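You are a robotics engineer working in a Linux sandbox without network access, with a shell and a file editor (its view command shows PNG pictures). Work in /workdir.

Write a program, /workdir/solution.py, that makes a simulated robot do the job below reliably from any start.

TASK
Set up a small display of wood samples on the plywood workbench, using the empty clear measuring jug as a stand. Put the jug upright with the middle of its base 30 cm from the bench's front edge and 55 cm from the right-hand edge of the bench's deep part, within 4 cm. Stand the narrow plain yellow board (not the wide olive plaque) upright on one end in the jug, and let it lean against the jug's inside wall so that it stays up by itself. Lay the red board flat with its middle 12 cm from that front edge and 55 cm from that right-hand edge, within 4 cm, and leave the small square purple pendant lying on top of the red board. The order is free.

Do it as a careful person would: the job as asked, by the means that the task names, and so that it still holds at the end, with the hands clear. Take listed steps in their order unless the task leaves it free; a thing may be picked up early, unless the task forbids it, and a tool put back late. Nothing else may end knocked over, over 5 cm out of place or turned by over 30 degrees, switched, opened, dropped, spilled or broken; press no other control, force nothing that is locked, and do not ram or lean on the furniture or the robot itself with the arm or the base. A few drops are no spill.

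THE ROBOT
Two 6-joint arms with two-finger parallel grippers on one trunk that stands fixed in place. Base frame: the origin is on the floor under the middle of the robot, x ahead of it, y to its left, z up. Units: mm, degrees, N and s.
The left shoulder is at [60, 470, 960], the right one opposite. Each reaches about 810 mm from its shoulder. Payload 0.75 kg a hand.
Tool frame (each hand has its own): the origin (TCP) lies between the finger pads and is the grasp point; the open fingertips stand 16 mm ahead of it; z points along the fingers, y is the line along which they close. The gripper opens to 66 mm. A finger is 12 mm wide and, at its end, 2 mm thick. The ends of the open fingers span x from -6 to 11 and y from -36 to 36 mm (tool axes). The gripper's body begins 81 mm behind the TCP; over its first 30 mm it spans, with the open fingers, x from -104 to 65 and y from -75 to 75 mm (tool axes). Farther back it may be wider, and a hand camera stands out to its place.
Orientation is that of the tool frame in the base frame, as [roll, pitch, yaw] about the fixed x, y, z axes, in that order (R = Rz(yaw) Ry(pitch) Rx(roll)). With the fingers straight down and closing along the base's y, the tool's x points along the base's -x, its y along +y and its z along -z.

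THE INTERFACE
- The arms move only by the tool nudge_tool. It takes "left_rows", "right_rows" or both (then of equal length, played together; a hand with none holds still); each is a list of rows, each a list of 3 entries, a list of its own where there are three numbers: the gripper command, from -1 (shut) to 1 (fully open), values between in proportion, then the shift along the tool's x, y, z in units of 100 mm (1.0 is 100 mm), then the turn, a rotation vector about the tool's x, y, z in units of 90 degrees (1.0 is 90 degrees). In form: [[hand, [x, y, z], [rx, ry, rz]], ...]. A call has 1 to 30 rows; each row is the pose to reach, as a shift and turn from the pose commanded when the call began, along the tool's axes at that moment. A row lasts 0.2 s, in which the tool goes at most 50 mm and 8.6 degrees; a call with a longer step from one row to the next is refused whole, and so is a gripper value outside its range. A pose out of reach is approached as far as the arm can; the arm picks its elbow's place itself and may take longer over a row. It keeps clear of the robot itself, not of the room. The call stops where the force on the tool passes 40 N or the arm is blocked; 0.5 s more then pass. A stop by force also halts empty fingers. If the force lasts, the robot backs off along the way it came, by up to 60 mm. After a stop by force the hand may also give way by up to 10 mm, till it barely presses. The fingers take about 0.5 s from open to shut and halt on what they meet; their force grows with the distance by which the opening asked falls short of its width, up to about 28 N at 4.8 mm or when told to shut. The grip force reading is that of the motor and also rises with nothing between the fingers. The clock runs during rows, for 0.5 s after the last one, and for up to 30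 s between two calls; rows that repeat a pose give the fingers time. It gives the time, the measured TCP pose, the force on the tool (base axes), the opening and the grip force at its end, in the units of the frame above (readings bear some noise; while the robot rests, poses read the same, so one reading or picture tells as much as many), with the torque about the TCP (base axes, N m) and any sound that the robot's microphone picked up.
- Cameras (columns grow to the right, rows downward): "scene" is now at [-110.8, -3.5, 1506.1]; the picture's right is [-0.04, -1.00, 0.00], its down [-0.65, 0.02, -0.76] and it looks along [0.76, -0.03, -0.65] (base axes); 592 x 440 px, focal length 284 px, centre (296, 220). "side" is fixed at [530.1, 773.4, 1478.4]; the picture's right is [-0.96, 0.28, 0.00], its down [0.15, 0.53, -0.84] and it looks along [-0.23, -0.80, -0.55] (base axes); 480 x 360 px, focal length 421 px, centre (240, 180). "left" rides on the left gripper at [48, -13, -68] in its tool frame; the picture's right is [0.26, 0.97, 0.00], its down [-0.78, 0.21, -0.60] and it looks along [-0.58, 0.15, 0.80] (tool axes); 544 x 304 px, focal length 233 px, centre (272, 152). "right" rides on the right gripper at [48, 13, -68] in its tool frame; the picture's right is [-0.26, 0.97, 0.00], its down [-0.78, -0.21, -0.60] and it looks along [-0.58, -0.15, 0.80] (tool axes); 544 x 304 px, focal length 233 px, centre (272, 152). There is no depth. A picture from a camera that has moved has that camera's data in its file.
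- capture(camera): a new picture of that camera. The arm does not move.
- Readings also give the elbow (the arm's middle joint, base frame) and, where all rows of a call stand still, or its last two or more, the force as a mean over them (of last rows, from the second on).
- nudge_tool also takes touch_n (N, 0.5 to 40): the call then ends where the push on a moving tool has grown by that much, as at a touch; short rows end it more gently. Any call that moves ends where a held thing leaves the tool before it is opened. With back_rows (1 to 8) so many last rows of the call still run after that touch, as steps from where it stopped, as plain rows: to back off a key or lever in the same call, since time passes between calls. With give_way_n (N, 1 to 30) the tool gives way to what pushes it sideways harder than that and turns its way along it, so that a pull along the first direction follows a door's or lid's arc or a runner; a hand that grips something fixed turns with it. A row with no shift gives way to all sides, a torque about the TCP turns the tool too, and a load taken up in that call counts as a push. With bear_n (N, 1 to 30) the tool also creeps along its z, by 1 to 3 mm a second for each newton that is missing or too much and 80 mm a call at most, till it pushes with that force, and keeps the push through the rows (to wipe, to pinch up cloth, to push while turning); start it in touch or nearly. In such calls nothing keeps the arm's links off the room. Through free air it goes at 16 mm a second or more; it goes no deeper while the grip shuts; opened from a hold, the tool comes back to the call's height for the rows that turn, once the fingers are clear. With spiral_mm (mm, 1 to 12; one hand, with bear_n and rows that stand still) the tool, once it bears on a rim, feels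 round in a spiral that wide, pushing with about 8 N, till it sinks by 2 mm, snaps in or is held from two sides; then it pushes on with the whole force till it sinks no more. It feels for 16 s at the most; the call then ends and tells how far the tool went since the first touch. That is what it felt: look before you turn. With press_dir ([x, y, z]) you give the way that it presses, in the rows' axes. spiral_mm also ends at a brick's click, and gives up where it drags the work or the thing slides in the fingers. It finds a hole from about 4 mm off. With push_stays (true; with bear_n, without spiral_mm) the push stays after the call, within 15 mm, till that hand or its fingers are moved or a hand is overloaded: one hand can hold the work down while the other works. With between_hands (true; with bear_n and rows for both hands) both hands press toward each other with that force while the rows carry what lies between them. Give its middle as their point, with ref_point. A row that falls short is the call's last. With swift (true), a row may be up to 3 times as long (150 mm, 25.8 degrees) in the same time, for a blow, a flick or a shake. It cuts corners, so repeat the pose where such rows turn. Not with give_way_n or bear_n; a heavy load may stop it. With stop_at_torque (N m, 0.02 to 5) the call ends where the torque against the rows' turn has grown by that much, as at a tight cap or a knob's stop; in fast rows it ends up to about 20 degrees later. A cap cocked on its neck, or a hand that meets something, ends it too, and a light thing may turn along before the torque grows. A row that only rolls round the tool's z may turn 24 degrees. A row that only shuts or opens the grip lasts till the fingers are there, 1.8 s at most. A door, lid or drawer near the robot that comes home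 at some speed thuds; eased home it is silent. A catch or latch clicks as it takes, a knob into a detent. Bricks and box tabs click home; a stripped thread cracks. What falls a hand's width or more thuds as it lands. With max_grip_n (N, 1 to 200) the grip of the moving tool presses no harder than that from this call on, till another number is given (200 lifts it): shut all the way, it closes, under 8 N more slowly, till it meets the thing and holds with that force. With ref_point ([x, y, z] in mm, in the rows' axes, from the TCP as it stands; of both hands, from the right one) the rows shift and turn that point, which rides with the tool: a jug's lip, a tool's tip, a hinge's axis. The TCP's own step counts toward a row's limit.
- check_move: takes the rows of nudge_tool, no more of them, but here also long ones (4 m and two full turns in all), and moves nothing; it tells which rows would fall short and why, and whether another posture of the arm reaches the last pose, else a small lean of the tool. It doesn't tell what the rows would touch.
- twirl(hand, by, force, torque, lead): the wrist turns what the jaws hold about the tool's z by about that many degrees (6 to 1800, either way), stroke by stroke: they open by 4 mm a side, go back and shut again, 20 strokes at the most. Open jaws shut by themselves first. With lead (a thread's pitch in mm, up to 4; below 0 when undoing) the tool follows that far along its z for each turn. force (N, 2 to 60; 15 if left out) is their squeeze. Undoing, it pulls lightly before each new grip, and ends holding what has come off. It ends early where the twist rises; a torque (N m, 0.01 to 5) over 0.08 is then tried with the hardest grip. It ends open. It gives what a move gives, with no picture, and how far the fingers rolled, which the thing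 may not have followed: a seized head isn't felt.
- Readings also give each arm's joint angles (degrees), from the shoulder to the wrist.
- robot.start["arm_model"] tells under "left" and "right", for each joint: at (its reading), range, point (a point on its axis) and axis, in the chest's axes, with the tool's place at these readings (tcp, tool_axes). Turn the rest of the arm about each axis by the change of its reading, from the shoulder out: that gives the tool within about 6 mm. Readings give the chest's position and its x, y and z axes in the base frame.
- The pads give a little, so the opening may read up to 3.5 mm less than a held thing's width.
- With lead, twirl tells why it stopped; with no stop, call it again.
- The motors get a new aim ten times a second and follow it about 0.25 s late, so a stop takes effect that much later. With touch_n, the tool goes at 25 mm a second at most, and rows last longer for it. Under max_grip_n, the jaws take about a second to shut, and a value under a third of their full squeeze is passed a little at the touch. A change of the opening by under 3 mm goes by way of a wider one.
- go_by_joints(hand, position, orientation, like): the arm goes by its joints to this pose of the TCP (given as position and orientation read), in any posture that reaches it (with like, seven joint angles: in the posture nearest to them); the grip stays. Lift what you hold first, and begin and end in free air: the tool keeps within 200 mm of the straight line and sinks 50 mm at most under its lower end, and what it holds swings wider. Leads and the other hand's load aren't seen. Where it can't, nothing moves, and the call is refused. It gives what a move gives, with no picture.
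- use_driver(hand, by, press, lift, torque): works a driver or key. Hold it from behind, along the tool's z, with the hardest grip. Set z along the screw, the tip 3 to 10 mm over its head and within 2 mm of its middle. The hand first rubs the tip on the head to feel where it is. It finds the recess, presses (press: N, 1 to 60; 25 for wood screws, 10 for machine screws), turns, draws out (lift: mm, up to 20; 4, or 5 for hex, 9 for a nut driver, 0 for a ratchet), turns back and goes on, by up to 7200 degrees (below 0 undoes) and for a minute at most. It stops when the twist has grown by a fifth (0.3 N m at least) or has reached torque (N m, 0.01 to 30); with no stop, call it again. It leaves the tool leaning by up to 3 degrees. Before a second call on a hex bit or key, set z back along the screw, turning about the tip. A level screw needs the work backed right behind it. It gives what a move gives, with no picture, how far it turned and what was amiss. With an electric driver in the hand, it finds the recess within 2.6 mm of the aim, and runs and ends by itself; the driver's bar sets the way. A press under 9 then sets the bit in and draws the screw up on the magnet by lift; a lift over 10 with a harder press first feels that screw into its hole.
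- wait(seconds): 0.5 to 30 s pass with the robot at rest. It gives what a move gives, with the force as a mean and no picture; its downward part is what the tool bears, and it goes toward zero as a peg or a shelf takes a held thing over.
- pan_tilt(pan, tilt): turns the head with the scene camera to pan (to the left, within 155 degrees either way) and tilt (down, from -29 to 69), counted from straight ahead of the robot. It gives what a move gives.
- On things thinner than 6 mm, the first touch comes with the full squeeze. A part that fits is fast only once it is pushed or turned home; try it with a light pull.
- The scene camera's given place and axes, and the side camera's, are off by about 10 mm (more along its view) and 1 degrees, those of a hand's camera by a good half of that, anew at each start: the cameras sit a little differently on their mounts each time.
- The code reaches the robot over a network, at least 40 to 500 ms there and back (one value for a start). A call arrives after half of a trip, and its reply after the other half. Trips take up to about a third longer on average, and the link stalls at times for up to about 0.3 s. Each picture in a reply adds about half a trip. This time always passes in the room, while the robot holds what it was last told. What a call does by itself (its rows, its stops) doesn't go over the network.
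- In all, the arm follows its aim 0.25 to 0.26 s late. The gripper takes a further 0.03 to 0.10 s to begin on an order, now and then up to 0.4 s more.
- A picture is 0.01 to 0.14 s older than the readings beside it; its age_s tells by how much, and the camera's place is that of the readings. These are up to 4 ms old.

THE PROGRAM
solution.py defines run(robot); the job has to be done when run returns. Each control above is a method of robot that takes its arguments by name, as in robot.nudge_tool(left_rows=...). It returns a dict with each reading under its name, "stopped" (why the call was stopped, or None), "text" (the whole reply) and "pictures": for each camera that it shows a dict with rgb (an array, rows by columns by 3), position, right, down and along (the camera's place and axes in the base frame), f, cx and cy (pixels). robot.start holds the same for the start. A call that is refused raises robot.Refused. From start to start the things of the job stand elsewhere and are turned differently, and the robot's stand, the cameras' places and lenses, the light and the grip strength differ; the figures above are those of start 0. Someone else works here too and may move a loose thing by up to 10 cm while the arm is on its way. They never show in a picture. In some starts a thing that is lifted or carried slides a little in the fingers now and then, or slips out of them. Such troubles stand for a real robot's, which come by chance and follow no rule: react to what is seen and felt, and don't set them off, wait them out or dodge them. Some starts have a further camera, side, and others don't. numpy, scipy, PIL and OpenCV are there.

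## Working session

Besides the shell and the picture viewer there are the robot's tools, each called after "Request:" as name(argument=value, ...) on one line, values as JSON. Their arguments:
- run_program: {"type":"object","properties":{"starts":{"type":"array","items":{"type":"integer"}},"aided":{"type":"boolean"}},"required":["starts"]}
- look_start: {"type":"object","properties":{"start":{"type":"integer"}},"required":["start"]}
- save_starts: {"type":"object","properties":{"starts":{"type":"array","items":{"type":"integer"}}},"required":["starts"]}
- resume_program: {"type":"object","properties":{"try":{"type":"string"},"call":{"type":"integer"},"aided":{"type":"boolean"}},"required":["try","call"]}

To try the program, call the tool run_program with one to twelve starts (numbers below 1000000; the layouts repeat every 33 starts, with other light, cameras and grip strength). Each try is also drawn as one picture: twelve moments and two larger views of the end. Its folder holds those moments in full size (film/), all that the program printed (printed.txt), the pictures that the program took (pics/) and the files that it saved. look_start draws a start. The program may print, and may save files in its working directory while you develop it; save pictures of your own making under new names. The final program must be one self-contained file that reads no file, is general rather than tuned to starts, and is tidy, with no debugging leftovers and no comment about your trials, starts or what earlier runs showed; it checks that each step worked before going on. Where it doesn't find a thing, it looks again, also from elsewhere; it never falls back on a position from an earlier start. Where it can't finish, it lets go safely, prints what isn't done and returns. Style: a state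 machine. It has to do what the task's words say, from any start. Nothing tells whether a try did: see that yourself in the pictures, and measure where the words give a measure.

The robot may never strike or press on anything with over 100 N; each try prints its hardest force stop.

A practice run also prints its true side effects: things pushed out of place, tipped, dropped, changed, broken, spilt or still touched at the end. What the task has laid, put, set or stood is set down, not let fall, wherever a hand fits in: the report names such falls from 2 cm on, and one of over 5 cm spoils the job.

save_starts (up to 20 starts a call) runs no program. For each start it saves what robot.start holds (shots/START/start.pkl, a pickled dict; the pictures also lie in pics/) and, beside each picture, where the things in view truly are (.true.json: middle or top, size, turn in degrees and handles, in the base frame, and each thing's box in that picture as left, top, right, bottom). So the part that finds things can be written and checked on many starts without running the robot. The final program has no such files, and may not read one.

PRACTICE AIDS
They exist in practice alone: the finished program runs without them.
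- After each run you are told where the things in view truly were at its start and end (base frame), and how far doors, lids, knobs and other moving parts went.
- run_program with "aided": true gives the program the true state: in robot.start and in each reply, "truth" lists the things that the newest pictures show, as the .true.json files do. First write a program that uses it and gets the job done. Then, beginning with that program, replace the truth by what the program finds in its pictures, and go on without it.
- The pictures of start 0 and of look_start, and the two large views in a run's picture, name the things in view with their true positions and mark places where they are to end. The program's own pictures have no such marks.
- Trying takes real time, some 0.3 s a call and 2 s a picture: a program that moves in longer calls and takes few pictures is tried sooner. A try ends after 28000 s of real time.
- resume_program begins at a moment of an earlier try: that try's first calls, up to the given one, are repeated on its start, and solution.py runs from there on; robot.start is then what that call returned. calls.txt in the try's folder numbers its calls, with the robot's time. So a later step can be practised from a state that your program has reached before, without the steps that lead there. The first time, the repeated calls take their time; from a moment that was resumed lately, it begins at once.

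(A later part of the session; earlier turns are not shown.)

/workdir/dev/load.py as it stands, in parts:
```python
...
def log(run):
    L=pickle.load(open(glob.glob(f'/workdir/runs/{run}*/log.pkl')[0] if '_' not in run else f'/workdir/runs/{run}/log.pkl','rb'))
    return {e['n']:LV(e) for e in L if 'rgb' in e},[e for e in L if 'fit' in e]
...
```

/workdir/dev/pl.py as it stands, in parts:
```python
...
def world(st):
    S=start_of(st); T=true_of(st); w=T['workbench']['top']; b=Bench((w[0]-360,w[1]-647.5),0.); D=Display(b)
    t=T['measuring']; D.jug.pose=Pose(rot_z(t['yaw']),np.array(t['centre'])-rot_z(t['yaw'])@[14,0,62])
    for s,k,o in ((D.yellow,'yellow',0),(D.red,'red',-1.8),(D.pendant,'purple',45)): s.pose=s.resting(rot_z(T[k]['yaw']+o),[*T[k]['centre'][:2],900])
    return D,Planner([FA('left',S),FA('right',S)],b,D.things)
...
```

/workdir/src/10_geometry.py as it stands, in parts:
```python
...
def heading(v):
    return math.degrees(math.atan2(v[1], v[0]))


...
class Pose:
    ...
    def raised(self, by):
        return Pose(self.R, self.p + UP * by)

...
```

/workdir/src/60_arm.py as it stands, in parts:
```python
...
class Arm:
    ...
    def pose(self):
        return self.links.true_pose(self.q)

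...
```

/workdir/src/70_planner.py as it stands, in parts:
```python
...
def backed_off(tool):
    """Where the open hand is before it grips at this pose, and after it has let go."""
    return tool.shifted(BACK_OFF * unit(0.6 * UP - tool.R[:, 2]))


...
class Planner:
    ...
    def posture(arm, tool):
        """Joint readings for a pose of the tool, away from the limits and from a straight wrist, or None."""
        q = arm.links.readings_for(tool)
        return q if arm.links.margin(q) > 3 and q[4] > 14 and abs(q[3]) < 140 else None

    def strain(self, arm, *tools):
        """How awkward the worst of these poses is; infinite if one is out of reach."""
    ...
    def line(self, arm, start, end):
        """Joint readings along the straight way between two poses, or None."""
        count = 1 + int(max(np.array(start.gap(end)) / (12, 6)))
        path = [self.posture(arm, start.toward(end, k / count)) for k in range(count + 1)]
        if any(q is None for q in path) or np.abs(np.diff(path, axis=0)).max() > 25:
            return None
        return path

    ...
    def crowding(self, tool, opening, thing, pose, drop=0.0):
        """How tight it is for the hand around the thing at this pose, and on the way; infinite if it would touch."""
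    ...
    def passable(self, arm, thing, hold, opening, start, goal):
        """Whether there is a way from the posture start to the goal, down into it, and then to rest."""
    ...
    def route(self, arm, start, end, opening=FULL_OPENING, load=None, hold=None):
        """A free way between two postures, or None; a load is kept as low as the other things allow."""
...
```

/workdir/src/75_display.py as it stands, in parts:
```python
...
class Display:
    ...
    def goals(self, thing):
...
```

View /workdir/v/a.png

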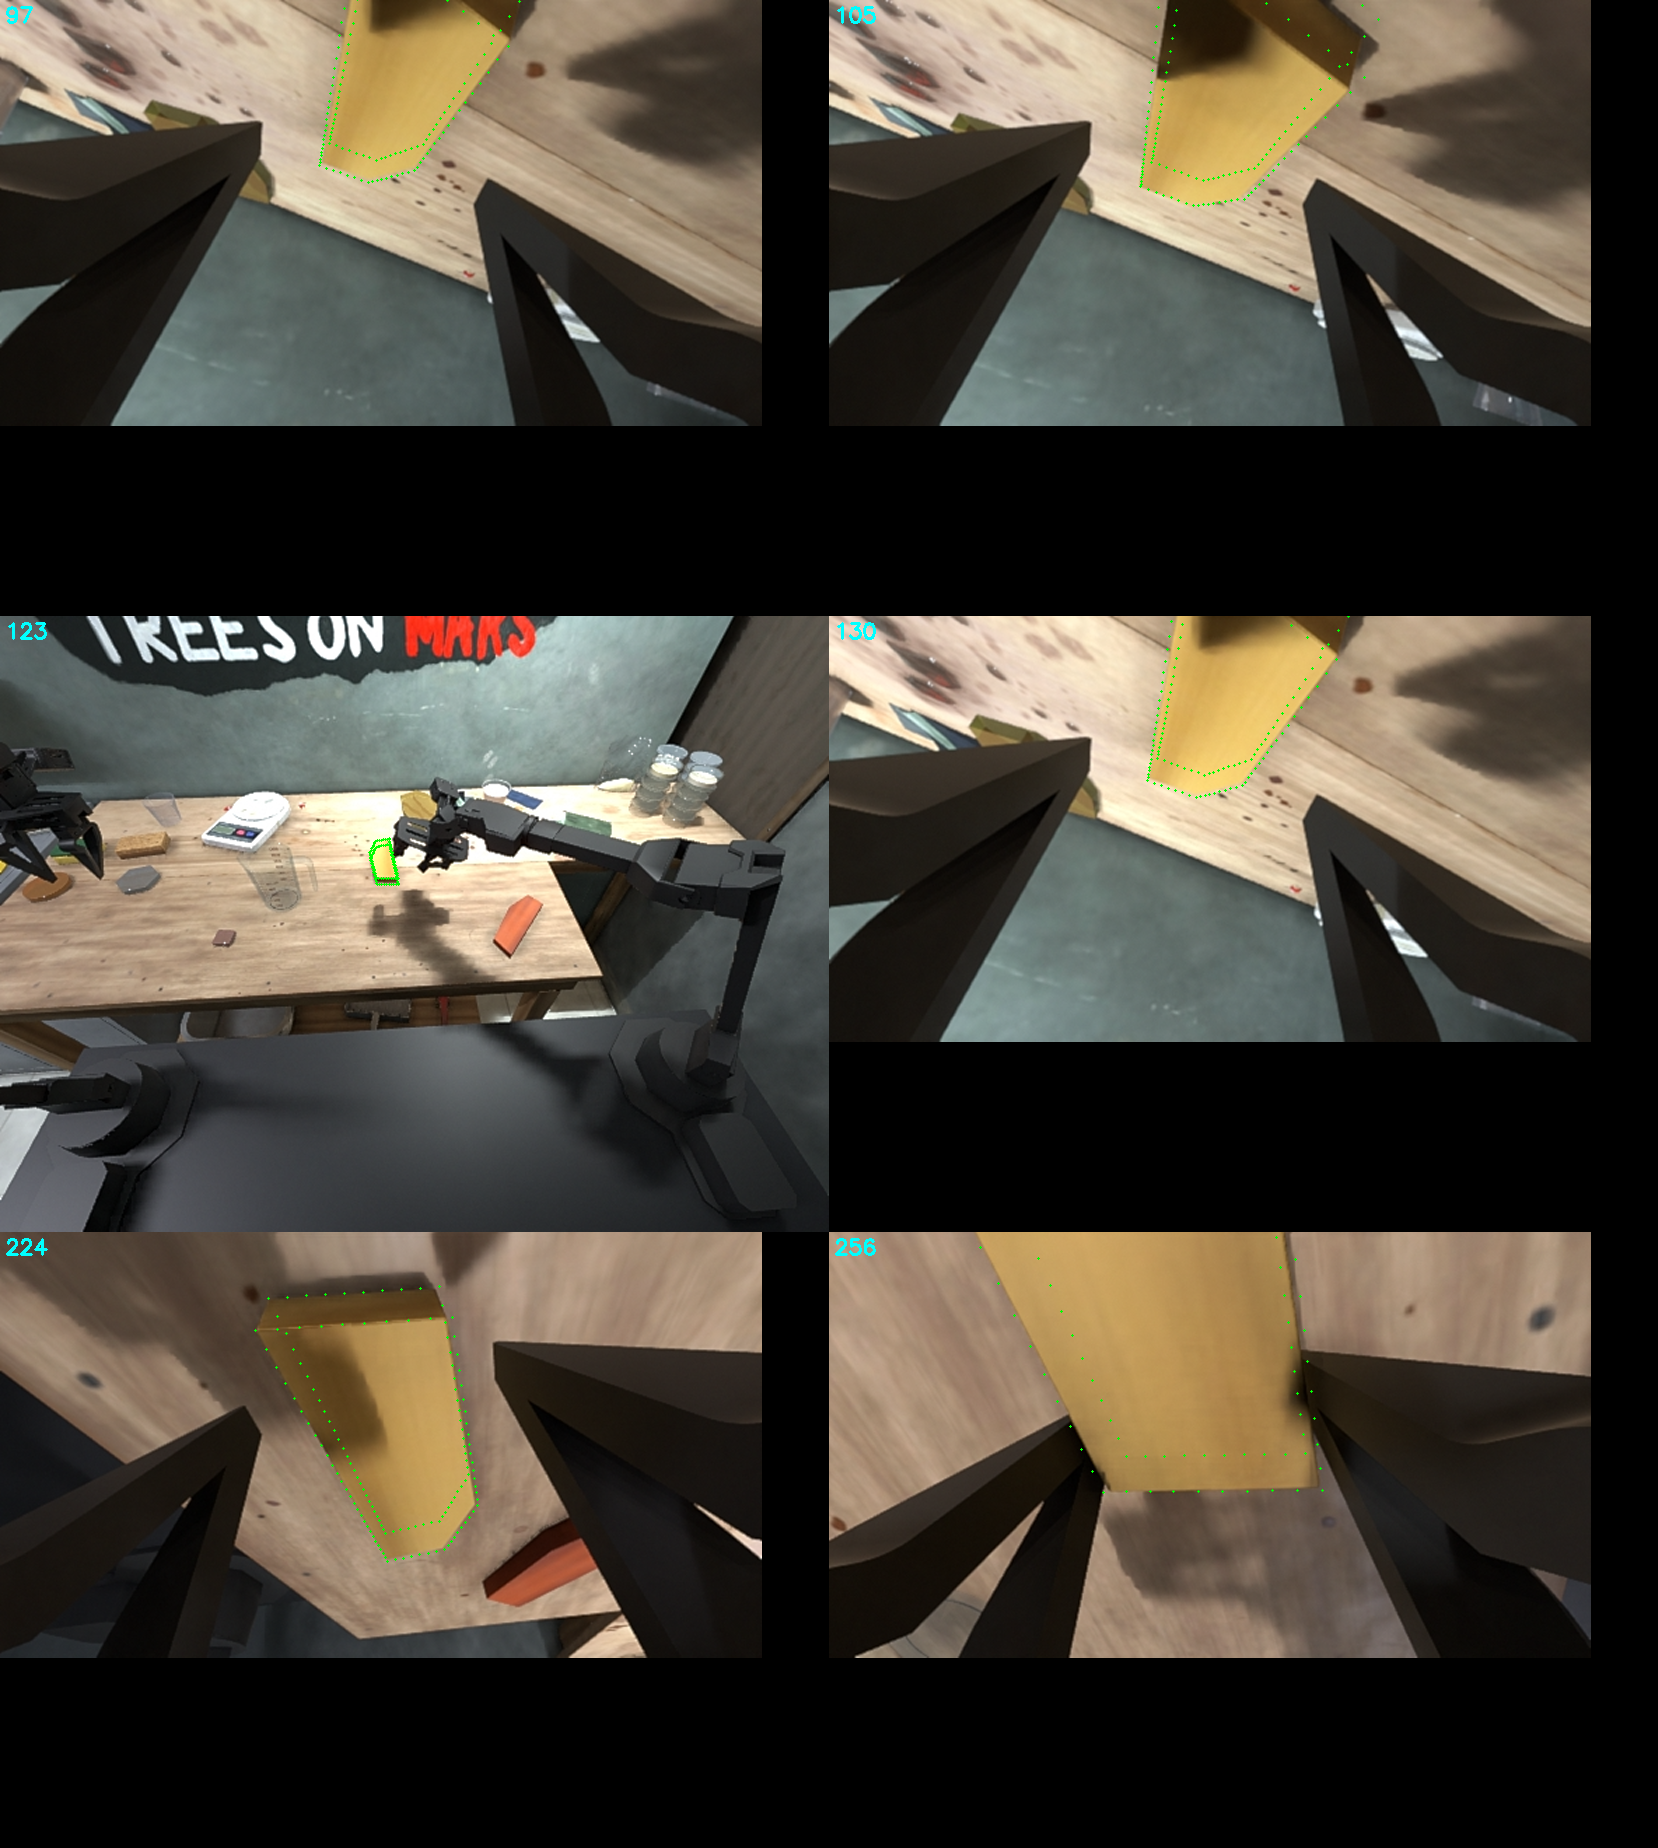

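```bash
cd /workdir; cat > dev/t5.py <<'E'
__name__='x'
exec(open('dev/pl.py').read())
D,P=world(9)
V,_=log('015_start9'); v=V[257]; vh=V[256]
for t in D.things: t.pose=v.poses[t.name]
arm=P.arms[1]; T=D.yellow; hold=v.hold; print(hold.p,hold.R, vh.tool.p, T.pose.p)
start=P.posture(arm,vh.tool); print(start)
opts=[]
for g in D.goals(T):
    tool=g.pose@hold
    s=P.strain(arm,tool,tool.raised(g.drop),backed_off(tool))
    if s<1e9:
        ab=tool.raised(g.drop)
        print(round(heading(g.pose.R[:,0])),round(s,1),round(P.crowding(tool,66,T,g.pose,g.drop),1),P.posture(arm,ab).round(),bool(P.line(arm,ab,tool)),bool(P.route(arm,start,P.posture(arm,ab),66,T,hold)),P.passable(arm,T,hold,66,start,g))
E
python dev/t5.py
```

```text
[-61.8   -2.61   9.16] [[ 0.98  0.01  0.21]
 [ 0.   -1.    0.01]
 [ 0.21 -0.01 -0.98]] [ 356.68 -146.78  941.89] [ 354.72 -210.91  909.31]
[ 50.83  24.64  78.99  -7.46  85.91 -37.32]
177 8.2 inf [ 52.  37.  33. -43.  61.  48.] True True True
-173 3.3 inf [ 49.  30.  44. -35.  49.  40.] True True True
-163 1.8 inf [ 46.  27.  49. -22.  41.  26.] True True True
-143 2.1 inf [ 39.  27.  50.  16.  40. -14.] True True True
-133 2.6 inf [ 36.  29.  46.  31.  46. -30.] True True True
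-123 5.7 inf [ 34.  34.  38.  41.  56. -40.] True True True
3 1.5 inf [ 63.  35.  53. -91.  73.  91.] True True True
13 0.7 inf [ 62.  26.  69. -94.  62.  99.] True True True
23 0.8 inf [ 59.  19.  80. -99.  49. 106.] True True True
33 1.0 inf [  54.   13.   88. -108.   36.  114.] True True True
73 1.1 inf [  32.   12.   90.  113.   31. -113.] True True True
83 0.9 inf [  27.   17.   83.  102.   44. -103.] True True True
93 0.7 inf [ 24.  23.  74.  96.  57. -96.] True True True
103 0.7 inf [ 21.  31.  60.  92.  69. -89.] True True True
113 6.0 inf [ 20.  44.  38.  90.  80. -79.] True True True
```

```bash
cd /workdir && ls && wc -l src/*.py && cat dev/build.sh && cat dev/sh.sh && cat dev/ed.py
```

```text
__pycache__
dev
pics
runs
shots
solution.py
src
start0
tools_list.py
tools_mont.py
v
   15 src/00_head.py
  115 src/10_geometry.py
   86 src/20_kinematics.py
  143 src/30_cameras.py
   61 src/35_bench.py
  155 src/40_calibration.py
  162 src/50_slabs.py
  131 src/55_jug.py
  156 src/60_arm.py
  201 src/70_planner.py
  117 src/75_display.py
  376 src/80_job.py
 1718 total
cd /workdir
if [ "$1" = final ]; then cat src/[0-9]*.py > solution.py; else (cat src/[0-9]*.py; echo "VERB=${1:-0}"; cat dev/rec.py; [ -n "$2" ] && cat $2) > solution.py; fi
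python -m py_compile solution.py && wc -l solution.py
for d in "$@"; do echo "== $d"; grep -v -e '   track' -e '   down' -e '^    [a-z]' $d/printed.txt | sed -e 's/ up \[[^]]*\]//; s/the commanded pose is now the measured one//; s/\.0\b//g' | cut -c1-${W:-150}; done
def sub(f,a,b,n=1):
    f='/workdir/src/'+[x for x in __import__('os').listdir('/workdir/src') if x.startswith(f)][0] if len(f)==2 else f
    s=open(f).read(); assert s.count(a)>=1,(f,a); open(f,'w').write(s.replace(a,b) if n==0 else s.replace(a,b,n))
def cut(f,a,z,b):
    f='/workdir/src/'+[x for x in __import__('os').listdir('/workdir/src') if x.startswith(f)][0] if len(f)==2 else f
    s=open(f).read(); i=s.index(a); j=s.index(z,i+1) if z else len(s); open(f,'w').write(s[:i]+b+s[j:])
```

```bash
cd /workdir && cat src/80_job.py
```

```text
# ---------------------------------------------------------------- the state machine

# Postures from which a hand's camera sees the middle of the bench; between them they turn every joint.
SURVEY = np.array([[20, -7, 100, 55, 65, 20], [20, 28, 50, 50, 95, 120], [55, 38, 30, -15, 60, 150],
                   [55, 32, 35, -30, 90, 100], [45, 2, 80, 0, 85, 0], [60, 37, 35, -55, 95, -95],
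                   [35, -22, 115, -20, 35, -100], [30, 31, 35, 30, 90, -140]], float)
HEAD_AIMS = ((-3, 50), (-20, 54), (14, 44))
FAINT, SEEN, PLAIN = 0.35, 0.55, 0.8    # the likeness from which a thing may be there, is seen, and is seen beyond doubt
MOST_TRIES, MOST_SETBACKS = 10, 40      # for one thing, and in all


class Job:
    """Each state is a method that does one step, checks it, and returns the next state."""

    def __init__(self, robot):
        self.rig = Rig(robot)
        self.bench = self.display = self.planner = None
        self.arm = self.thing = self.plan = self.goal = self.goals = self.hold = None
        self.tries = Counter()                  # how often each thing was taken up
        self.misled = Counter()                 # how often it was not found where it had been seen
        self.measured = set()                   # the things that lie as a hand's camera last saw them
        self.in_sight = set()                   # those that the head ought to see where they are
        self.setbacks = 0
        self.retreats = self.corrections = 0    # with the thing that is in the hand

    def run(self):
        state = self.get_ready
        while state:
            try:
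                state = state()
            except Setback as setback:
                print(f"{state.__name__}: {setback}")
                self.setbacks += 1
                state = self.recover if self.setbacks < MOST_SETBACKS + 10 else None
        self.report()

    def report(self):
        if self.display is None:
            print("Not done: nothing was moved, as the bench could not be measured.")
            return
        left = [thing.name for thing in self.display.things if not self.display.is_done(thing)]
        print("Not done: " + ", ".join(left) if left else "The display is set up.")

    # ------------------------------------------------------------ states: getting to know the place

    def get_ready(self):
        for arm in self.rig.arms:
            arm.go_by_joints(HOME)
        if self.setbacks > 3:
            return None
        for aim in HEAD_AIMS:
            self.rig.turn_head(*aim)
            self.bench = Bench.find(self.rig.look(), BENCH_HEIGHT)
            if self.bench:
                return self.calibrate
        return None

    def calibrate(self):
        views = []
        for shift in ([0, 0, 0, 0, 0, 0], [-6, -2, 0, 8, 5, 10]):
            for arm in self.rig.arms:
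                for q in SURVEY + shift:
                    arm.follow([q], BRISK)
                    views.append(arm.look())
                arm.follow([HOME], BRISK)
            views.append(self.rig.look())
            mounted = [arm.eye.fit_mount([view.rgb for view in views if view.eye is arm.eye]) for arm in self.rig.arms]
            if all(mounted) and Calibration(views, self.bench).run():
                break
        else:
            return None
        self.bench = Bench.find(views[-1], self.bench.z)
        if self.bench is None:
            raise Setback("the bench's edges are not clear")
        for eye in {view.eye for view in views}:
            eye.wood = self.bench.colour([view for view in views if view.eye is eye])
        self.display = Display(self.bench)
        self.planner = Planner(self.rig.arms, self.bench, self.display.things)
        return self.take_stock

    def take_stock(self):
        """With both arms at rest, see where everything is and take up the first thing that is not surely in its place."""
        display = self.display
        self.keep_watch()
        for thing in display.things:
            if thing.pose is None and self.tries[thing] < MOST_TRIES and self.setbacks < MOST_SETBACKS:
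                self.search(thing)
        for thing in display.things:
            stand = display.stand.get(thing)
            to_do = not (display.is_done(thing) and thing in self.measured)
            if to_do and self.tries[thing] < MOST_TRIES and self.setbacks < MOST_SETBACKS and (not stand or display.is_done(stand)):
                self.thing = thing
                self.tries[thing] += 1 if thing.pose else MOST_TRIES / 2
                return self.choose if thing.pose else self.take_stock
        return None

    # ------------------------------------------------------------ states: moving one thing

    def choose(self):
        """Look at the thing from near by, and plan its move, or that of what is in its way."""
        display, planner, thing = self.display, self.planner, self.thing
        self.examine(thing)
        if display.is_done(thing):
            return self.withdraw
        blocked = [(display.in_the_way(thing, goal), goal) for goal in display.goals(thing)]
        self.goals = [goal for others, goal in blocked if not others]
        first = min((others for others, _ in blocked), key=len)
        if not first and thing is display.jug and self.tries[thing] < 4:
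            first = planner.hemmed_in(thing, min(self.goals, key=lambda goal: goal.cost), display.left_to_move(thing))
        if first:
            thing = self.thing = first[-1]
            self.examine(thing)
            self.goals = display.spots(thing, thing.pose.p)
            plan, _ = planner.transfer(thing, thing.grasps(rolls=ROLLS), self.goals)
        else:
            grasps = display.grasps(thing)
            plan, cost = planner.transfer(thing, grasps, self.goals)
            if cost > 6:
                relay, relay_cost = planner.relay(thing, grasps, self.goals, display.spots(thing, thing.pose.p))
                if relay_cost + 3 < cost:
                    plan, self.goals = relay, [relay.goal]
        if plan is None:
            raise Setback(f"there is no way to move the {thing.name}")
        self.use(plan.arm)
        self.plan = plan
        return self.approach

    def approach(self):
        self.travel(backed_off(self.thing.pose @ self.plan.grasp.hold))
        self.confirm(self.thing, 15)
        self.arm.set_opening(self.plan.grasp.opening)
        return self.grip

    def grip(self):
        arm, thing, hold = self.arm, self.thing, self.plan.grasp.hold
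        tool = thing.pose @ hold
        self.go_straight(tool.toward(backed_off(tool), 0.5), within=1.2)
        self.confirm(thing, 6)
        tool = thing.pose @ hold
        self.go_straight(tool, within=1.5)
        if arm.pose.gap(tool)[0] > 5:
            raise Setback(f"the fingers did not get around the {thing.name}")
        self.measured.discard(thing)
        arm.set_opening(0.0)
        self.check_grip()
        arm.load, self.hold = thing, thing.pose.inv() @ arm.pose
        self.retreats = self.corrections = 0
        return self.lift

    def lift(self):
        """Lift the thing a little; if it has slid far down the fingers, it goes back to be gripped anew."""
        thing, before = self.thing, self.hold
        self.go_straight(self.arm.pose.raised(LIFT))
        self.see_hold()
        if thing is not self.display.jug and (self.hold(PAD) - before(PAD)) @ thing.pose.R[2] > 0.4 * thing.thickness:
            self.goals = [Goal(thing.pose, LIFT, 0.0)]
        self.keep_watch()
        return self.carry

    def carry(self):
        """Bring the thing over its goal, and once more if it has shifted in the hand or its stand has been moved."""
        arm, thing, before = self.arm, self.thing, self.hold
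        self.goal, _ = self.planner.best_goal(arm, thing, self.hold, self.plan.grasp.opening, self.goals, arm.q)
        if self.goal is None:
            raise Setback(f"the {thing.name} cannot be set down as it is held")
        self.travel((self.goal.pose @ self.hold).raised(self.goal.drop))
        self.see_hold()
        changed = self.keep_watch() or max(self.hold.gap(before)) > 6
        self.corrections += 1
        return self.carry if changed and self.corrections < 4 else self.lower

    def lower(self):
        """Down to just over the goal; on a long way down, the hold is looked at again."""
        for height in np.linspace(self.goal.drop, LIFT, 1 + math.ceil((self.goal.drop - LIFT) / 60)):
            self.go_straight((self.goal.pose @ self.hold).raised(height), within=1.5)
            if height < self.goal.drop:
                self.see_hold()
        self.go_straight((self.goal.pose @ self.hold).raised(LIFT - 6))
        return self.touch_down

    def touch_down(self):
        """Sink by short steps till the thing is at its goal's height or something bears it."""
        arm, level = self.arm, (self.goal.pose @ self.hold).p[2]
        free_aim, stalls = arm.aim, 0
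        while arm.pose.p[2] > level + 0.5 and stalls < min(7, 0.6 * (arm.pose.p[2] - level)):
            step = np.clip(arm.pose.p[2] - level, 1.5, 3.0)
            stalls = stalls + 1 if arm.sink(step) < 0.3 * step else 0
            free_aim = free_aim if stalls else arm.aim
        if arm.pose.p[2] > level + LIFT and self.retreats < 2:
            raise Setback(f"the {self.thing.name} does not go down all the way")
        arm.send([free_aim])
        return self.release

    def release(self):
        arm, thing, goal = self.arm, self.thing, self.goal.pose
        thing.pose = goal.shifted(((arm.pose @ self.hold.inv()).p - goal.p) * [1, 1, 0])
        arm.load = None
        arm.set_opening(self.plan.grasp.opening)
        self.go_straight(backed_off(arm.pose))
        arm.set_opening(FULL_OPENING)
        pose, likeness = self.track(thing, arm.look())
        if likeness > SEEN:
            thing.pose = pose
            self.measured.add(thing)
        self.in_sight.add(thing)
        return self.withdraw

    def withdraw(self):
        self.plan = None
        self.use(None)
        return self.take_stock

    def recover(self):
        """Free the hand: what it still holds is set down on a free spot or, failing that, right where it is."""
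        arm, thing = self.arm, self.thing
        if self.planner is None:
            return self.get_ready
        if arm is None:
            return self.take_stock
        if arm.load and arm.opening >= self.plan.grasp.widths[0] and self.retreats < 3:
            self.retreats += 1
            held = arm.pose @ self.hold.inv()
            if self.retreats == 1:
                self.goals, self.corrections = self.display.spots(thing, held.p), 0
                return self.carry
            self.goal = Goal(held.raised(self.bench.z - held(thing.skin)[:, 2].min()), LIFT, 0.0)
            return self.touch_down
        if arm.load:
            thing.pose = self.display.flat_on(thing, (arm.pose @ self.hold.inv()).p * [1, 1, 0] + UP * self.bench.z, 0.0)
            arm.load = None
        if self.plan:
            self.planner.failures.append((thing, self.plan))
            opening, self.plan = self.plan.grasp.opening, None
            arm.set_opening(max(opening, min(arm.opening, FULL_OPENING)))
        higher = self.planner.lifted(arm, arm.q, 50) if arm.pose.p[2] < self.bench.z + 220 else None
        if higher is not None:
            arm.follow([higher], SLOW)
        arm.set_opening(FULL_OPENING)
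        return self.withdraw

    # ------------------------------------------------------------ moving

    def use(self, arm):
        """Work with this arm from now on; the other one goes to rest."""
        if self.arm and self.arm is not arm:
            self.go_to(HOME)
            self.arm.go_by_joints(HOME)
        self.arm = arm

    def go_to(self, q):
        arm = self.arm
        path = self.planner.route(arm, arm.q, q, self.plan.grasp.opening if arm.load else arm.opening, arm.load, self.hold)
        if path is None:
            raise Setback("there is no free way for the hand")
        arm.follow(path, GENTLE if arm.load else BRISK)

    def travel(self, tool):
        q = self.planner.posture(self.arm, tool)
        if q is None:
            raise Setback("the place is out of reach")
        self.go_to(q)

    def go_straight(self, tool, within=None):
        arm = self.arm
        start = arm.pose
        count = 1 + int(start.gap(tool)[0] / 10)
        path = [arm.links.readings_for(start.toward(tool, (k + 1) / count), arm.q) for k in range(count)]
        if any(arm.links.margin(q) < -5 for q in path):
            raise Setback("the straight way is out of reach")
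        arm.follow(path, SLOW)
        if within:
            arm.settle(path[-1], within)

    # ------------------------------------------------------------ looking

    def refit(self, thing, view):
        """The thing's pose in a view, about where it was, and the likeness."""
        standing = thing is self.display.yellow and self.display.on_stand(thing, thing.pose)
        pose = thing.fit([view], thing.pose, LOOSE if standing else LYING)
        return pose, thing.likeness([view], pose)

    def track(self, thing, view):
        """The same, or a pose near by if that is clearly likelier."""
        pose, likeness = self.refit(thing, view)
        if likeness < PLAIN:
            other, better = self.display.find(thing, [view], thing.pose.p)
            if better > max(SEEN, likeness + 0.2):
                return other, better
        return pose, likeness

    def keep_watch(self):
        """See with the head whether someone has moved a thing that is not in the hand, and tell which."""
        display, view, load = self.display, self.rig.look(), self.arm and self.arm.load
        moved = set()
        for thing in display.things:
            if thing.pose and thing is not load:
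                pose, likeness = self.track(thing, view)
                hidden = view.hidden_share(thing.pose(thing.skin)) > 0.1
                if likeness > SEEN and pose.gap(thing.pose)[0] > (30 if hidden else 12):
                    thing.pose = pose
                    moved.add(thing)
                if likeness > FAINT:
                    self.in_sight.add(thing)
                elif thing in self.in_sight and not hidden:
                    self.in_sight.remove(thing)
                    moved.add(thing)
        self.measured -= moved
        if load and moved:
            stand = self.goals[0].onto
            if stand in moved:
                raise Setback(f"the {stand.name} is no longer where it was")
            self.goals = [goal for goal in self.goals if not display.in_the_way(load, goal)]
        return moved

    def search(self, thing):
        """Look for a thing all over the bench: with the head, unless that has misled before, then with the hands' cameras."""
        pose, likeness = self.display.find(thing, [self.rig.look()])
        if self.misled[thing] % 3 == 2:
            likeness = 0.0
        for left, back in product((600, 850, 350, 130), (130, 330)):
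            if likeness < SEEN and self.look_from_near(self.bench.spot(back, left), 330):
                pose, likeness = self.display.find(thing, [self.arm.look()])
        self.use(None)
        if likeness >= SEEN:
            thing.pose = pose

    def look_from_near(self, place, distance, choice=0):
        options = self.planner.viewpoints(place, distance)
        if options:
            arm, q = options[choice % len(options)]
            self.use(arm)
            self.go_to(q)
        return bool(options)

    def examine(self, thing):
        """Measure a thing with a hand's camera: which way round and which side up it lies."""
        for choice in (0, 3, 6):
            if self.look_from_near(thing.pose.p, 300 if thing is self.display.jug else 250, choice + self.setbacks % 3):
                views = [self.arm.look(), self.rig.look()]
                pose, likeness = self.display.find(thing, views, thing.pose.p)
                if likeness > SEEN:
                    thing.pose = pose
                    if views[0].shows(pose(thing.skin)).mean() > 0.55:
                        self.measured.add(thing)
                        return
        thing.pose = None
        self.misled[thing] += 1
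        raise Setback(f"the {thing.name} is not where it was thought to be")

    def confirm(self, thing, tolerance):
        """Measure the thing from where the hand is; it has to be where it was."""
        pose, likeness = self.refit(thing, self.arm.look())
        if likeness < SEEN or pose.gap(thing.pose)[0] > tolerance:
            self.measured.discard(thing)
            raise Setback(f"the {thing.name} is no longer where it was")
        thing.pose = pose

    def check_grip(self):
        low, high = self.plan.grasp.widths
        if not low <= self.arm.opening <= high:
            raise Setback(f"the {self.thing.name} is not in the fingers (they are {self.arm.opening:.0f} mm apart)")

    def see_hold(self):
        """Check that the thing is still held, and measure how a piece of wood sits in the hand."""
        arm, thing = self.arm, self.thing
        self.check_grip()
        if thing is not self.display.jug:
            views = [arm.look()]
            pose = thing.fit(views, arm.pose @ self.hold.inv(), GRIPPED, pivot=arm.pose @ Pose(p=PAD))
            if thing.likeness(views, pose) > 0.5:
                self.hold = pose.inv() @ arm.pose


def run(robot):
    Job(robot).run()
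```

```bash
cd /workdir && cat src/00_head.py src/10_geometry.py src/20_kinematics.py src/30_cameras.py src/35_bench.py
```

```text
"""Set up a display of wood samples on the workbench."""

import math
from collections import Counter, namedtuple
from contextlib import contextmanager
from functools import cached_property, lru_cache
from itertools import product

import cv2
import numpy as np
from scipy.ndimage import map_coordinates
from scipy.optimize import least_squares, minimize
from scipy.spatial.transform import Rotation

BENCH_HEIGHT = 900.0

# ---------------------------------------------------------------- geometry

UP = np.array([0.0, 0.0, 1.0])
FINGERS_DOWN = np.diag([-1.0, 1.0, -1.0])


def rot_x(degrees):
    c, s = math.cos(math.radians(degrees)), math.sin(math.radians(degrees))
    return np.array([[1, 0, 0], [0, c, -s], [0, s, c]])


def rot_y(degrees):
    c, s = math.cos(math.radians(degrees)), math.sin(math.radians(degrees))
    return np.array([[c, 0, s], [0, 1, 0], [-s, 0, c]])


def rot_z(degrees):
    c, s = math.cos(math.radians(degrees)), math.sin(math.radians(degrees))
    return np.array([[c, -s, 0], [s, c, 0], [0, 0, 1]])


def from_rotvec(degrees):
    return cv2.Rodrigues(np.radians(np.asarray(degrees, float)))[0]


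def to_rotvec(matrix):
    return Rotation.from_matrix(matrix).as_rotvec(degrees=True)


def unit(v):
    return v / np.maximum(np.linalg.norm(v, axis=-1, keepdims=True), 1e-9)


def heading(v):
    return math.degrees(math.atan2(v[1], v[0]))


def wrap(degrees, period=360.0):
    return (degrees + period / 2) % period - period / 2


def ramp(value, zero, one):
    return np.clip((value - zero) / (one - zero), 0, 1)


def blur(image, sigma):
    return cv2.GaussianBlur(image, (0, 0), sigma)


def sample(image, pixels):
    """Bilinear values of a one-channel image at (column, row) places."""
    return map_coordinates(image, [pixels[..., 1], pixels[..., 0]], order=1, mode="nearest")


class Pose:
    """A rigid placement: axes R and origin p."""

    def __init__(self, R=np.eye(3), p=(0, 0, 0)):
        self.R, self.p = np.array(R, float), np.array(p, float)

    def __matmul__(self, other):
        return Pose(self.R @ other.R, self.p + self.R @ other.p)

    def __call__(self, points):
        return np.asarray(points) @ self.R.T + self.p

    def inv(self):
        return Pose(self.R.T, -self.R.T @ self.p)

    def shifted(self, by):
        return Pose(self.R, self.p + by)

    def raised(self, by):
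        return Pose(self.R, self.p + UP * by)

    def nudged(self, change):
        """Shifted and turned along its own axes by (x, y, z, rx, ry, rz)."""
        return self @ Pose(from_rotvec(change[3:]), change[:3])

    def swung(self, pivot, change):
        """Carried along with a pivot that is nudged."""
        return pivot.nudged(change) @ pivot.inv() @ self

    def toward(self, other, share):
        return Pose(self.R @ from_rotvec(share * to_rotvec(self.R.T @ other.R)),
                    self.p + share * (other.p - self.p))

    def gap(self, other):
        """Distance and angle to another pose."""
        cosine = (np.trace(self.R.T @ other.R) - 1) / 2
        return np.linalg.norm(self.p - other.p), math.degrees(math.acos(min(1.0, max(-1.0, cosine))))


class Camera:
    """A pinhole camera; the pose's axes are the picture's right, its down and the line of sight."""

    def __init__(self, pose, f, centre):
        self.pose, self.f, self.centre = pose, f, centre

    def depth(self, points):
        return (points - self.pose.p) @ self.pose.R[:, 2]

    def project(self, points):
        local = (points - self.pose.p) @ self.pose.R
        return self.centre + self.f * local[..., :2] / np.maximum(local[..., 2:], 1.0)

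    def rays(self, pixels):
        slope = (pixels - self.centre) / self.f
        return np.concatenate([slope, np.ones_like(slope[..., :1])], -1) @ self.pose.R.T

    def on_level(self, pixels, z):
        """Where the pixels' rays meet the level plane at height z."""
        rays = self.rays(pixels)
        return self.pose.p + rays * (z - self.pose.p[2]) / np.minimum(rays[..., 2:], -1e-3)

# ---------------------------------------------------------------- arm kinematics

JOINTS = [0, 1, 3, 4, 5, 6]             # the six that move, of the seven that are read


class Linkage:
    """One arm's links, with the errors of its readings as calibrated."""

    spread = np.array([0.8, 0.8, 0.8, 2.5, 2.5, 2.5,            # joint offsets, degrees
                       1.0, 1.0, 1.0,                           # shoulder place, mm
                       0.3, 0.3, 0.3])                          # sag at shoulder, elbow, wrist, degrees

    def __init__(self, model, chest):
        point = np.array(model["point"], float)
        self.shoulder = point[1] + chest
        self.sign = float(np.sign(model["axis"][0][2]))
        self.limits = np.array(model["range"], float)[JOINTS]
        self.upper = np.linalg.norm(point[3] - point[1])
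        self.fore = np.linalg.norm(point[5] - point[3])
        self.hand = np.linalg.norm(np.array(model["tcp"]) - point[5])
        elbow = rot_z(-self.sign * model["at"][0]) @ (point[3] - point[1])
        self.crook = math.degrees(math.atan2(elbow[0], elbow[2])) - model["at"][1]
        self.errors = np.zeros(len(self.spread))

    def chain(self, q):
        """Elbow, wrist and tool pose that joint readings q stand for."""
        waist = rot_z(self.sign * q[0])
        elbow = self.shoulder + self.upper * (waist @ rot_y(q[1] + self.crook))[:, 2]
        forearm = waist @ rot_y(q[1] + q[2])
        wrist = elbow + self.fore * forearm[:, 2]
        R = forearm @ rot_z(self.sign * q[3]) @ rot_y(q[4]) @ rot_z(self.sign * q[5])
        return elbow, wrist, Pose(R, wrist + self.hand * R[:, 2])

    def read_pose(self, q):
        return self.chain(q)[2]

    def loads(self, q):
        """Gravity's torque on shoulder, elbow and wrist, as shares of that with the arm held level."""
        upper, fore = math.radians(q[1] + self.crook), math.radians(q[1] + q[2])
        roll, bend = math.radians(q[3]), math.radians(q[4])
        hand = math.sin(fore) * math.cos(bend) + math.cos(fore) * math.cos(roll) * math.sin(bend)
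        wrist = math.sin(fore) * math.cos(roll) * math.cos(bend) + math.cos(fore) * math.sin(bend)
        elbow = 0.84 * math.sin(fore) + 0.16 * hand
        return np.array([0.6 * math.sin(upper) + 0.4 * elbow, elbow, wrist])

    def bias(self, q):
        bias = self.errors[:6].copy()
        bias[[1, 2, 4]] += self.errors[9:12] * self.loads(q)
        return bias

    def true_pose(self, q):
        return self.read_pose(q + self.bias(q)).shifted(self.errors[6:9])

    def readings_for(self, pose, near=None):
        """Joint readings at which the tool truly has this pose, or None."""
        pose = pose.shifted(-self.errors[6:9])
        q = self.solve(pose, near)
        return None if q is None else q - self.bias(q - self.bias(q))

    def solve(self, pose, near=None):
        """Elbow-up joint angles for a pose; the wrist is bent down, or as in the posture near."""
        wrist = pose.p - self.hand * pose.R[:, 2] - self.shoulder
        out, span = math.hypot(wrist[0], wrist[1]), np.linalg.norm(wrist)
        if not 100 < span < self.upper + self.fore - 0.5:
            return None
        bend = math.acos((span ** 2 - self.upper ** 2 - self.fore ** 2) / (2 * self.upper * self.fore))
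        lift = math.acos((span ** 2 + self.upper ** 2 - self.fore ** 2) / (2 * self.upper * span))
        waist = heading(wrist)
        shoulder = math.degrees(math.atan2(out, wrist[2]) - lift) - self.crook
        elbow = math.degrees(bend) + self.crook
        W = (rot_z(waist) @ rot_y(shoulder + elbow)).T @ pose.R
        roll, pitch, spin = heading(W[:, 2]), math.degrees(math.acos(np.clip(W[2, 2], -1, 1))), heading([-W[2, 0], W[2, 1]])
        options = [np.array([self.sign * waist, shoulder, elbow, self.sign * wrap(roll + turn), way * pitch,
                             self.sign * wrap(spin + turn)]) for turn, way in ((0, 1), (180, -1))]
        return options[0] if near is None else min(options, key=lambda q: np.abs(q - near).sum())

    def bend(self, q):
        """Degrees that the elbow lacks of being straight."""
        return q[2] - self.crook

    def margin(self, q):
        """Degrees to the nearest joint limit; a nearly straight elbow counts as one."""
        if q is None:
            return -math.inf
        return min((q - self.limits[:, 0]).min(), (self.limits[:, 1] - q).min(), self.bend(q) - 12)

# ---------------------------------------------------------------- cameras and pictures

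# Outline of a finger as its hand's camera sees it (tool axes, fingers 66 mm apart): a point of the back's edge,
# the tip's outer corner and two inner ones, a point of the pad's edge.
FINGER_OUTLINE = np.array([[15.6, 47.55, -15], [9.1, 34.92, 16], [9.1, 32.68, 16], [-0.5, 32.68, 16], [-11.5, 35.66, -15]])
FULL_OPENING = 66.0


def stated_pose(picture):
    axes = np.array([picture["right"], picture["down"], picture["along"]], float).T
    return Pose(Rotation.from_matrix(axes).as_matrix(), picture["position"])


def find_edges(image, pixels, normals, reach):
    """Along each normal, the place of the image's steepest rise within reach, and that rise per pixel."""
    steps = np.arange(-reach - 1, reach + 1.01, 0.5)
    profile = sample(image, pixels[:, None] + steps[None, :, None] * normals[:, None])
    rise = profile[:, 2:] - profile[:, :-2]
    rows, peak = np.arange(len(pixels)), rise[:, 1:-1].argmax(1) + 1
    before, top, after = rise[rows, peak - 1], rise[rows, peak], rise[rows, peak + 1]
    fine = np.clip(0.5 * (before - after) / np.minimum(before - 2 * top + after, -1e-9), -1, 1)
    return pixels + normals * (steps[peak + 1] + 0.5 * fine)[:, None], top


class Eye:
    """One camera of the robot, with the error of its mount as calibrated."""

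    def __init__(self, picture, links=None, tool=None):
        self.f, self.centre = picture["f"], np.array([picture["cx"], picture["cy"]]) - 0.5
        self.links = links
        self.mount = tool.inv() @ stated_pose(picture) if links else None
        self.errors = np.zeros(6)
        self.spread = np.array([4, 4, 6, 0.5, 0.5, 0.5] if links else [8, 8, 14, 0.8, 0.8, 0.8], float)
        self.finger_edges = None
        self.wood = None                        # the bench's colour in this camera

    def in_tool(self):
        return Camera(self.mount.nudged(self.errors), self.f, self.centre)

    def finger_points(self):
        """Pixels along the outline of the open fingertips, and its outward normals."""
        camera, pixels, normals = self.in_tool(), [], []
        for side in (1, -1):
            corner = camera.project(FINGER_OUTLINE * [1, side, 1])
            for a, b, shares in ((0, 1, np.linspace(0.05, 0.95, 14)), (2, 3, np.linspace(0.15, 0.85, 6)),
                                 (3, 4, np.linspace(0.05, 0.95, 14))):
                along = corner[b] - corner[a]
                normal = unit(np.array([along[1], -along[0]]))
                normal *= np.sign(normal @ (corner[a] - corner[[0, 1, 3, 4]].mean(0)))
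                pixels.append(corner[a] + shares[:, None] * along)
                normals.append(np.tile(normal, (len(shares), 1)))
        return np.vstack(pixels), np.vstack(normals)

    def finger_mask(self, shape, opening):
        """The two wedges of a picture that the fingers may hide."""
        mask = np.zeros(shape, np.uint8)
        for side in (1, -1):
            corner = self.in_tool().project((FINGER_OUTLINE - [0, (FULL_OPENING - opening) / 2, 0]) * [1, side, 1])
            wedge = [corner[1] + 2000 * unit(corner[0] - corner[1]), *corner[1:4], corner[3] + 2000 * unit(corner[4] - corner[3])]
            cv2.fillPoly(mask, [np.round(wedge).astype(np.int32)], 1)
        return cv2.dilate(mask, np.ones((9, 9)))

    def finger_misfit(self):
        found, normals, good = self.finger_edges
        return ((self.finger_points()[0] - found) * normals).sum(1)[good]

    def fit_mount(self, images):
        """Find the mount's error from the dark, open fingers in pictures of the bright bench."""
        red = blur(np.median([image[..., 0] for image in images], axis=0).astype(np.float32), 0.7)
        coarse = blur(np.minimum(red, 110), 2)
        shifts = np.mgrid[-44:45:2, -44:45:2].reshape(2, -1).T[:, None]
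        tries = []
        for ahead in range(-15, 16, 5):
            self.errors = np.array([0, 0, ahead, 0, 0, 0.0])
            pixels, normals = self.finger_points()
            contrast = (sample(coarse, pixels + 4 * normals + shifts) - sample(coarse, pixels - 4 * normals + shifts)).mean(1)
            tries.append((contrast.max(), pixels + shifts[contrast.argmax()], normals))
        _, pixels, normals = max(tries, key=lambda entry: entry[0])
        self.finger_edges = pixels, normals, np.ones(len(pixels), bool)

        def misfit(errors):
            self.errors = errors
            return np.r_[self.finger_misfit(), 0.5 * errors / self.spread]

        for reach in (8, 4, 3, None):
            self.errors = least_squares(misfit, self.errors, loss="cauchy", f_scale=(reach or 3) / 6).x
            if reach:
                pixels, normals = self.finger_points()
                found, rise = find_edges(red, pixels, normals, reach)
                self.finger_edges = found, normals, rise > 6
        return (np.abs(self.finger_misfit()) < 0.8).sum() > 0.6 * len(pixels)


class View:
    """A picture, with what is needed to tell where it was taken from."""

    def __init__(self, picture, eye, q=None, opening=FULL_OPENING):
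        self.rgb = np.asarray(picture["rgb"])[..., :3]
        self.eye, self.q, self.opening = eye, q, opening
        self.stated = stated_pose(picture)
        self.size = np.array(self.rgb.shape[1::-1])
        self.smooth = blur(self.rgb.astype(np.float32), 0.7) + 2
        self.errors = np.zeros(6 if eye.links else 0)           # of this one reading of the joints
        self.spread = np.full(len(self.errors), 0.08)

    def camera(self):
        eye = self.eye
        pose = eye.links.true_pose(self.q + self.errors) @ eye.mount if eye.links else self.stated
        return Camera(pose.nudged(eye.errors), eye.f, eye.centre)

    def within(self, pixels, border=3):
        return ((pixels >= border) & (pixels < self.size - 1 - border)).all(-1)

    @cached_property
    def clear(self):
        """1 where no finger is in the way."""
        shape = self.rgb.shape[:2]
        return 1 - self.eye.finger_mask(shape, self.opening).astype(np.float32) if self.eye.links else np.ones(shape, np.float32)

    @cached_property
    def tones(self):
        """How much redder and bluer, against its green, and how much brighter than the bench each pixel is (logs)."""
        r, g, b = np.moveaxis(np.log((self.smooth + 4) / (self.eye.wood + 4)), -1, 0)
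        return r - g, b - g, g

    def shows(self, points):
        """Which of these points are in the picture and not behind a finger."""
        camera = self.camera()
        pixels = camera.project(points)
        return self.within(pixels) & (camera.depth(points) > 20) & (sample(self.clear, pixels) > 0.99)

    def hidden_share(self, points):
        """How many of these points are out of the picture or have a black arm in their line of sight."""
        dark = cv2.dilate((self.smooth.max(-1) < 0.3 * self.eye.wood.max()).astype(np.float32), np.ones((3, 3)))
        return np.mean(~self.shows(points) | (sample(dark, self.camera().project(points)) > 0.5))

    def from_above(self, image, grid):
        """An image of this view laid onto a grid of points, and where it is known."""
        camera = self.camera()
        pixels = camera.project(grid).astype(np.float32)
        known = (cv2.remap(self.clear, pixels, None, cv2.INTER_LINEAR) > 0.99) & (camera.depth(grid) > 20)
        return cv2.remap(image, pixels, None, cv2.INTER_LINEAR), known.astype(np.float32)

# ---------------------------------------------------------------- the bench

class Bench:
    """The bench top. Its frame lies at the front right corner of the deep part: x to the back, y to the left."""

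    def __init__(self, corner, turn):
        self.corner, self.turn, self.z = np.array(corner, float), turn, BENCH_HEIGHT

    @property
    def frame(self):
        return Pose(rot_z(self.turn), [*self.corner, self.z])

    def spot(self, back, left):
        return self.frame([back, left, 0.0])

    def grid(self, cell, inset, depth, length):
        back, left = np.meshgrid(np.arange(inset, depth, cell), np.arange(inset, length, cell), indexing="ij")
        return self.frame(np.dstack([back, left, np.zeros_like(back)]))

    def bears(self, points, inset=0.0):
        """Which points lie over the front of the bench top, where the things of the job are."""
        back, left, _ = np.moveaxis(self.frame.inv()(points), -1, 0)
        return (back > inset) & (back < 500 - inset) & (left > inset) & (left < 1250 - inset)

    def colour(self, views):
        """The median colour of the deep part in these pictures."""
        points = self.grid(10, inset=20, depth=360, length=900).reshape(-1, 3)
        pixels = [view.camera().project(points[view.shows(points)]).astype(int) for view in views]
        return np.median(np.vstack([view.smooth[at[:, 1], at[:, 0]] for view, at in zip(views, pixels)]), axis=0)

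    @classmethod
    def find(cls, view, z):
        """The two square edges at which bright wood ends, or None."""
        camera, cell = view.camera(), 3.0
        red, _, blue = np.moveaxis(view.smooth, -1, 0)
        usual = np.median(red[(red > 90) & (red > 1.1 * blue)])
        wood = ramp(red / usual, 0.35, 0.65) * ramp(red / blue, 1.03, 1.11)
        xs, ys = np.arange(100, 900, cell), np.arange(-900, 600, cell)
        flat = np.stack(np.broadcast_arrays(xs[:, None], ys, z), -1)

        def plan(turn):
            pixels = camera.project(flat @ rot_z(turn).T)
            return cv2.remap(wood, pixels.astype(np.float32), None, cv2.INTER_LINEAR)

        def edge(profile, places):
            """Where a long run of wood begins, and how clearly."""
            total = np.cumsum(profile)
            at = np.arange(4, len(profile) - 40)
            score = (total[at + 4] - 2 * total[at] + total[at - 4]) / 4 * (total[at + 40] - total[at]) / 40
            return score.max(), places[at[score.argmax()]] + cell / 2

        middle = np.abs(ys) < 330
        fronts = [(*edge(plan(turn)[:, middle].mean(1), xs), turn) for turn in np.arange(-20, 20.1, 0.5)]
        clear, front, turn = max(fronts)
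        clear_too, right = edge(plan(turn)[(xs > front + 20) & (xs < front + 260)].mean(0), ys)
        if min(clear, clear_too) < 0.3:
            return None
        bench = cls((rot_z(turn) @ [front, right, 0])[:2], turn)
        bench.z = z
        return bench
```

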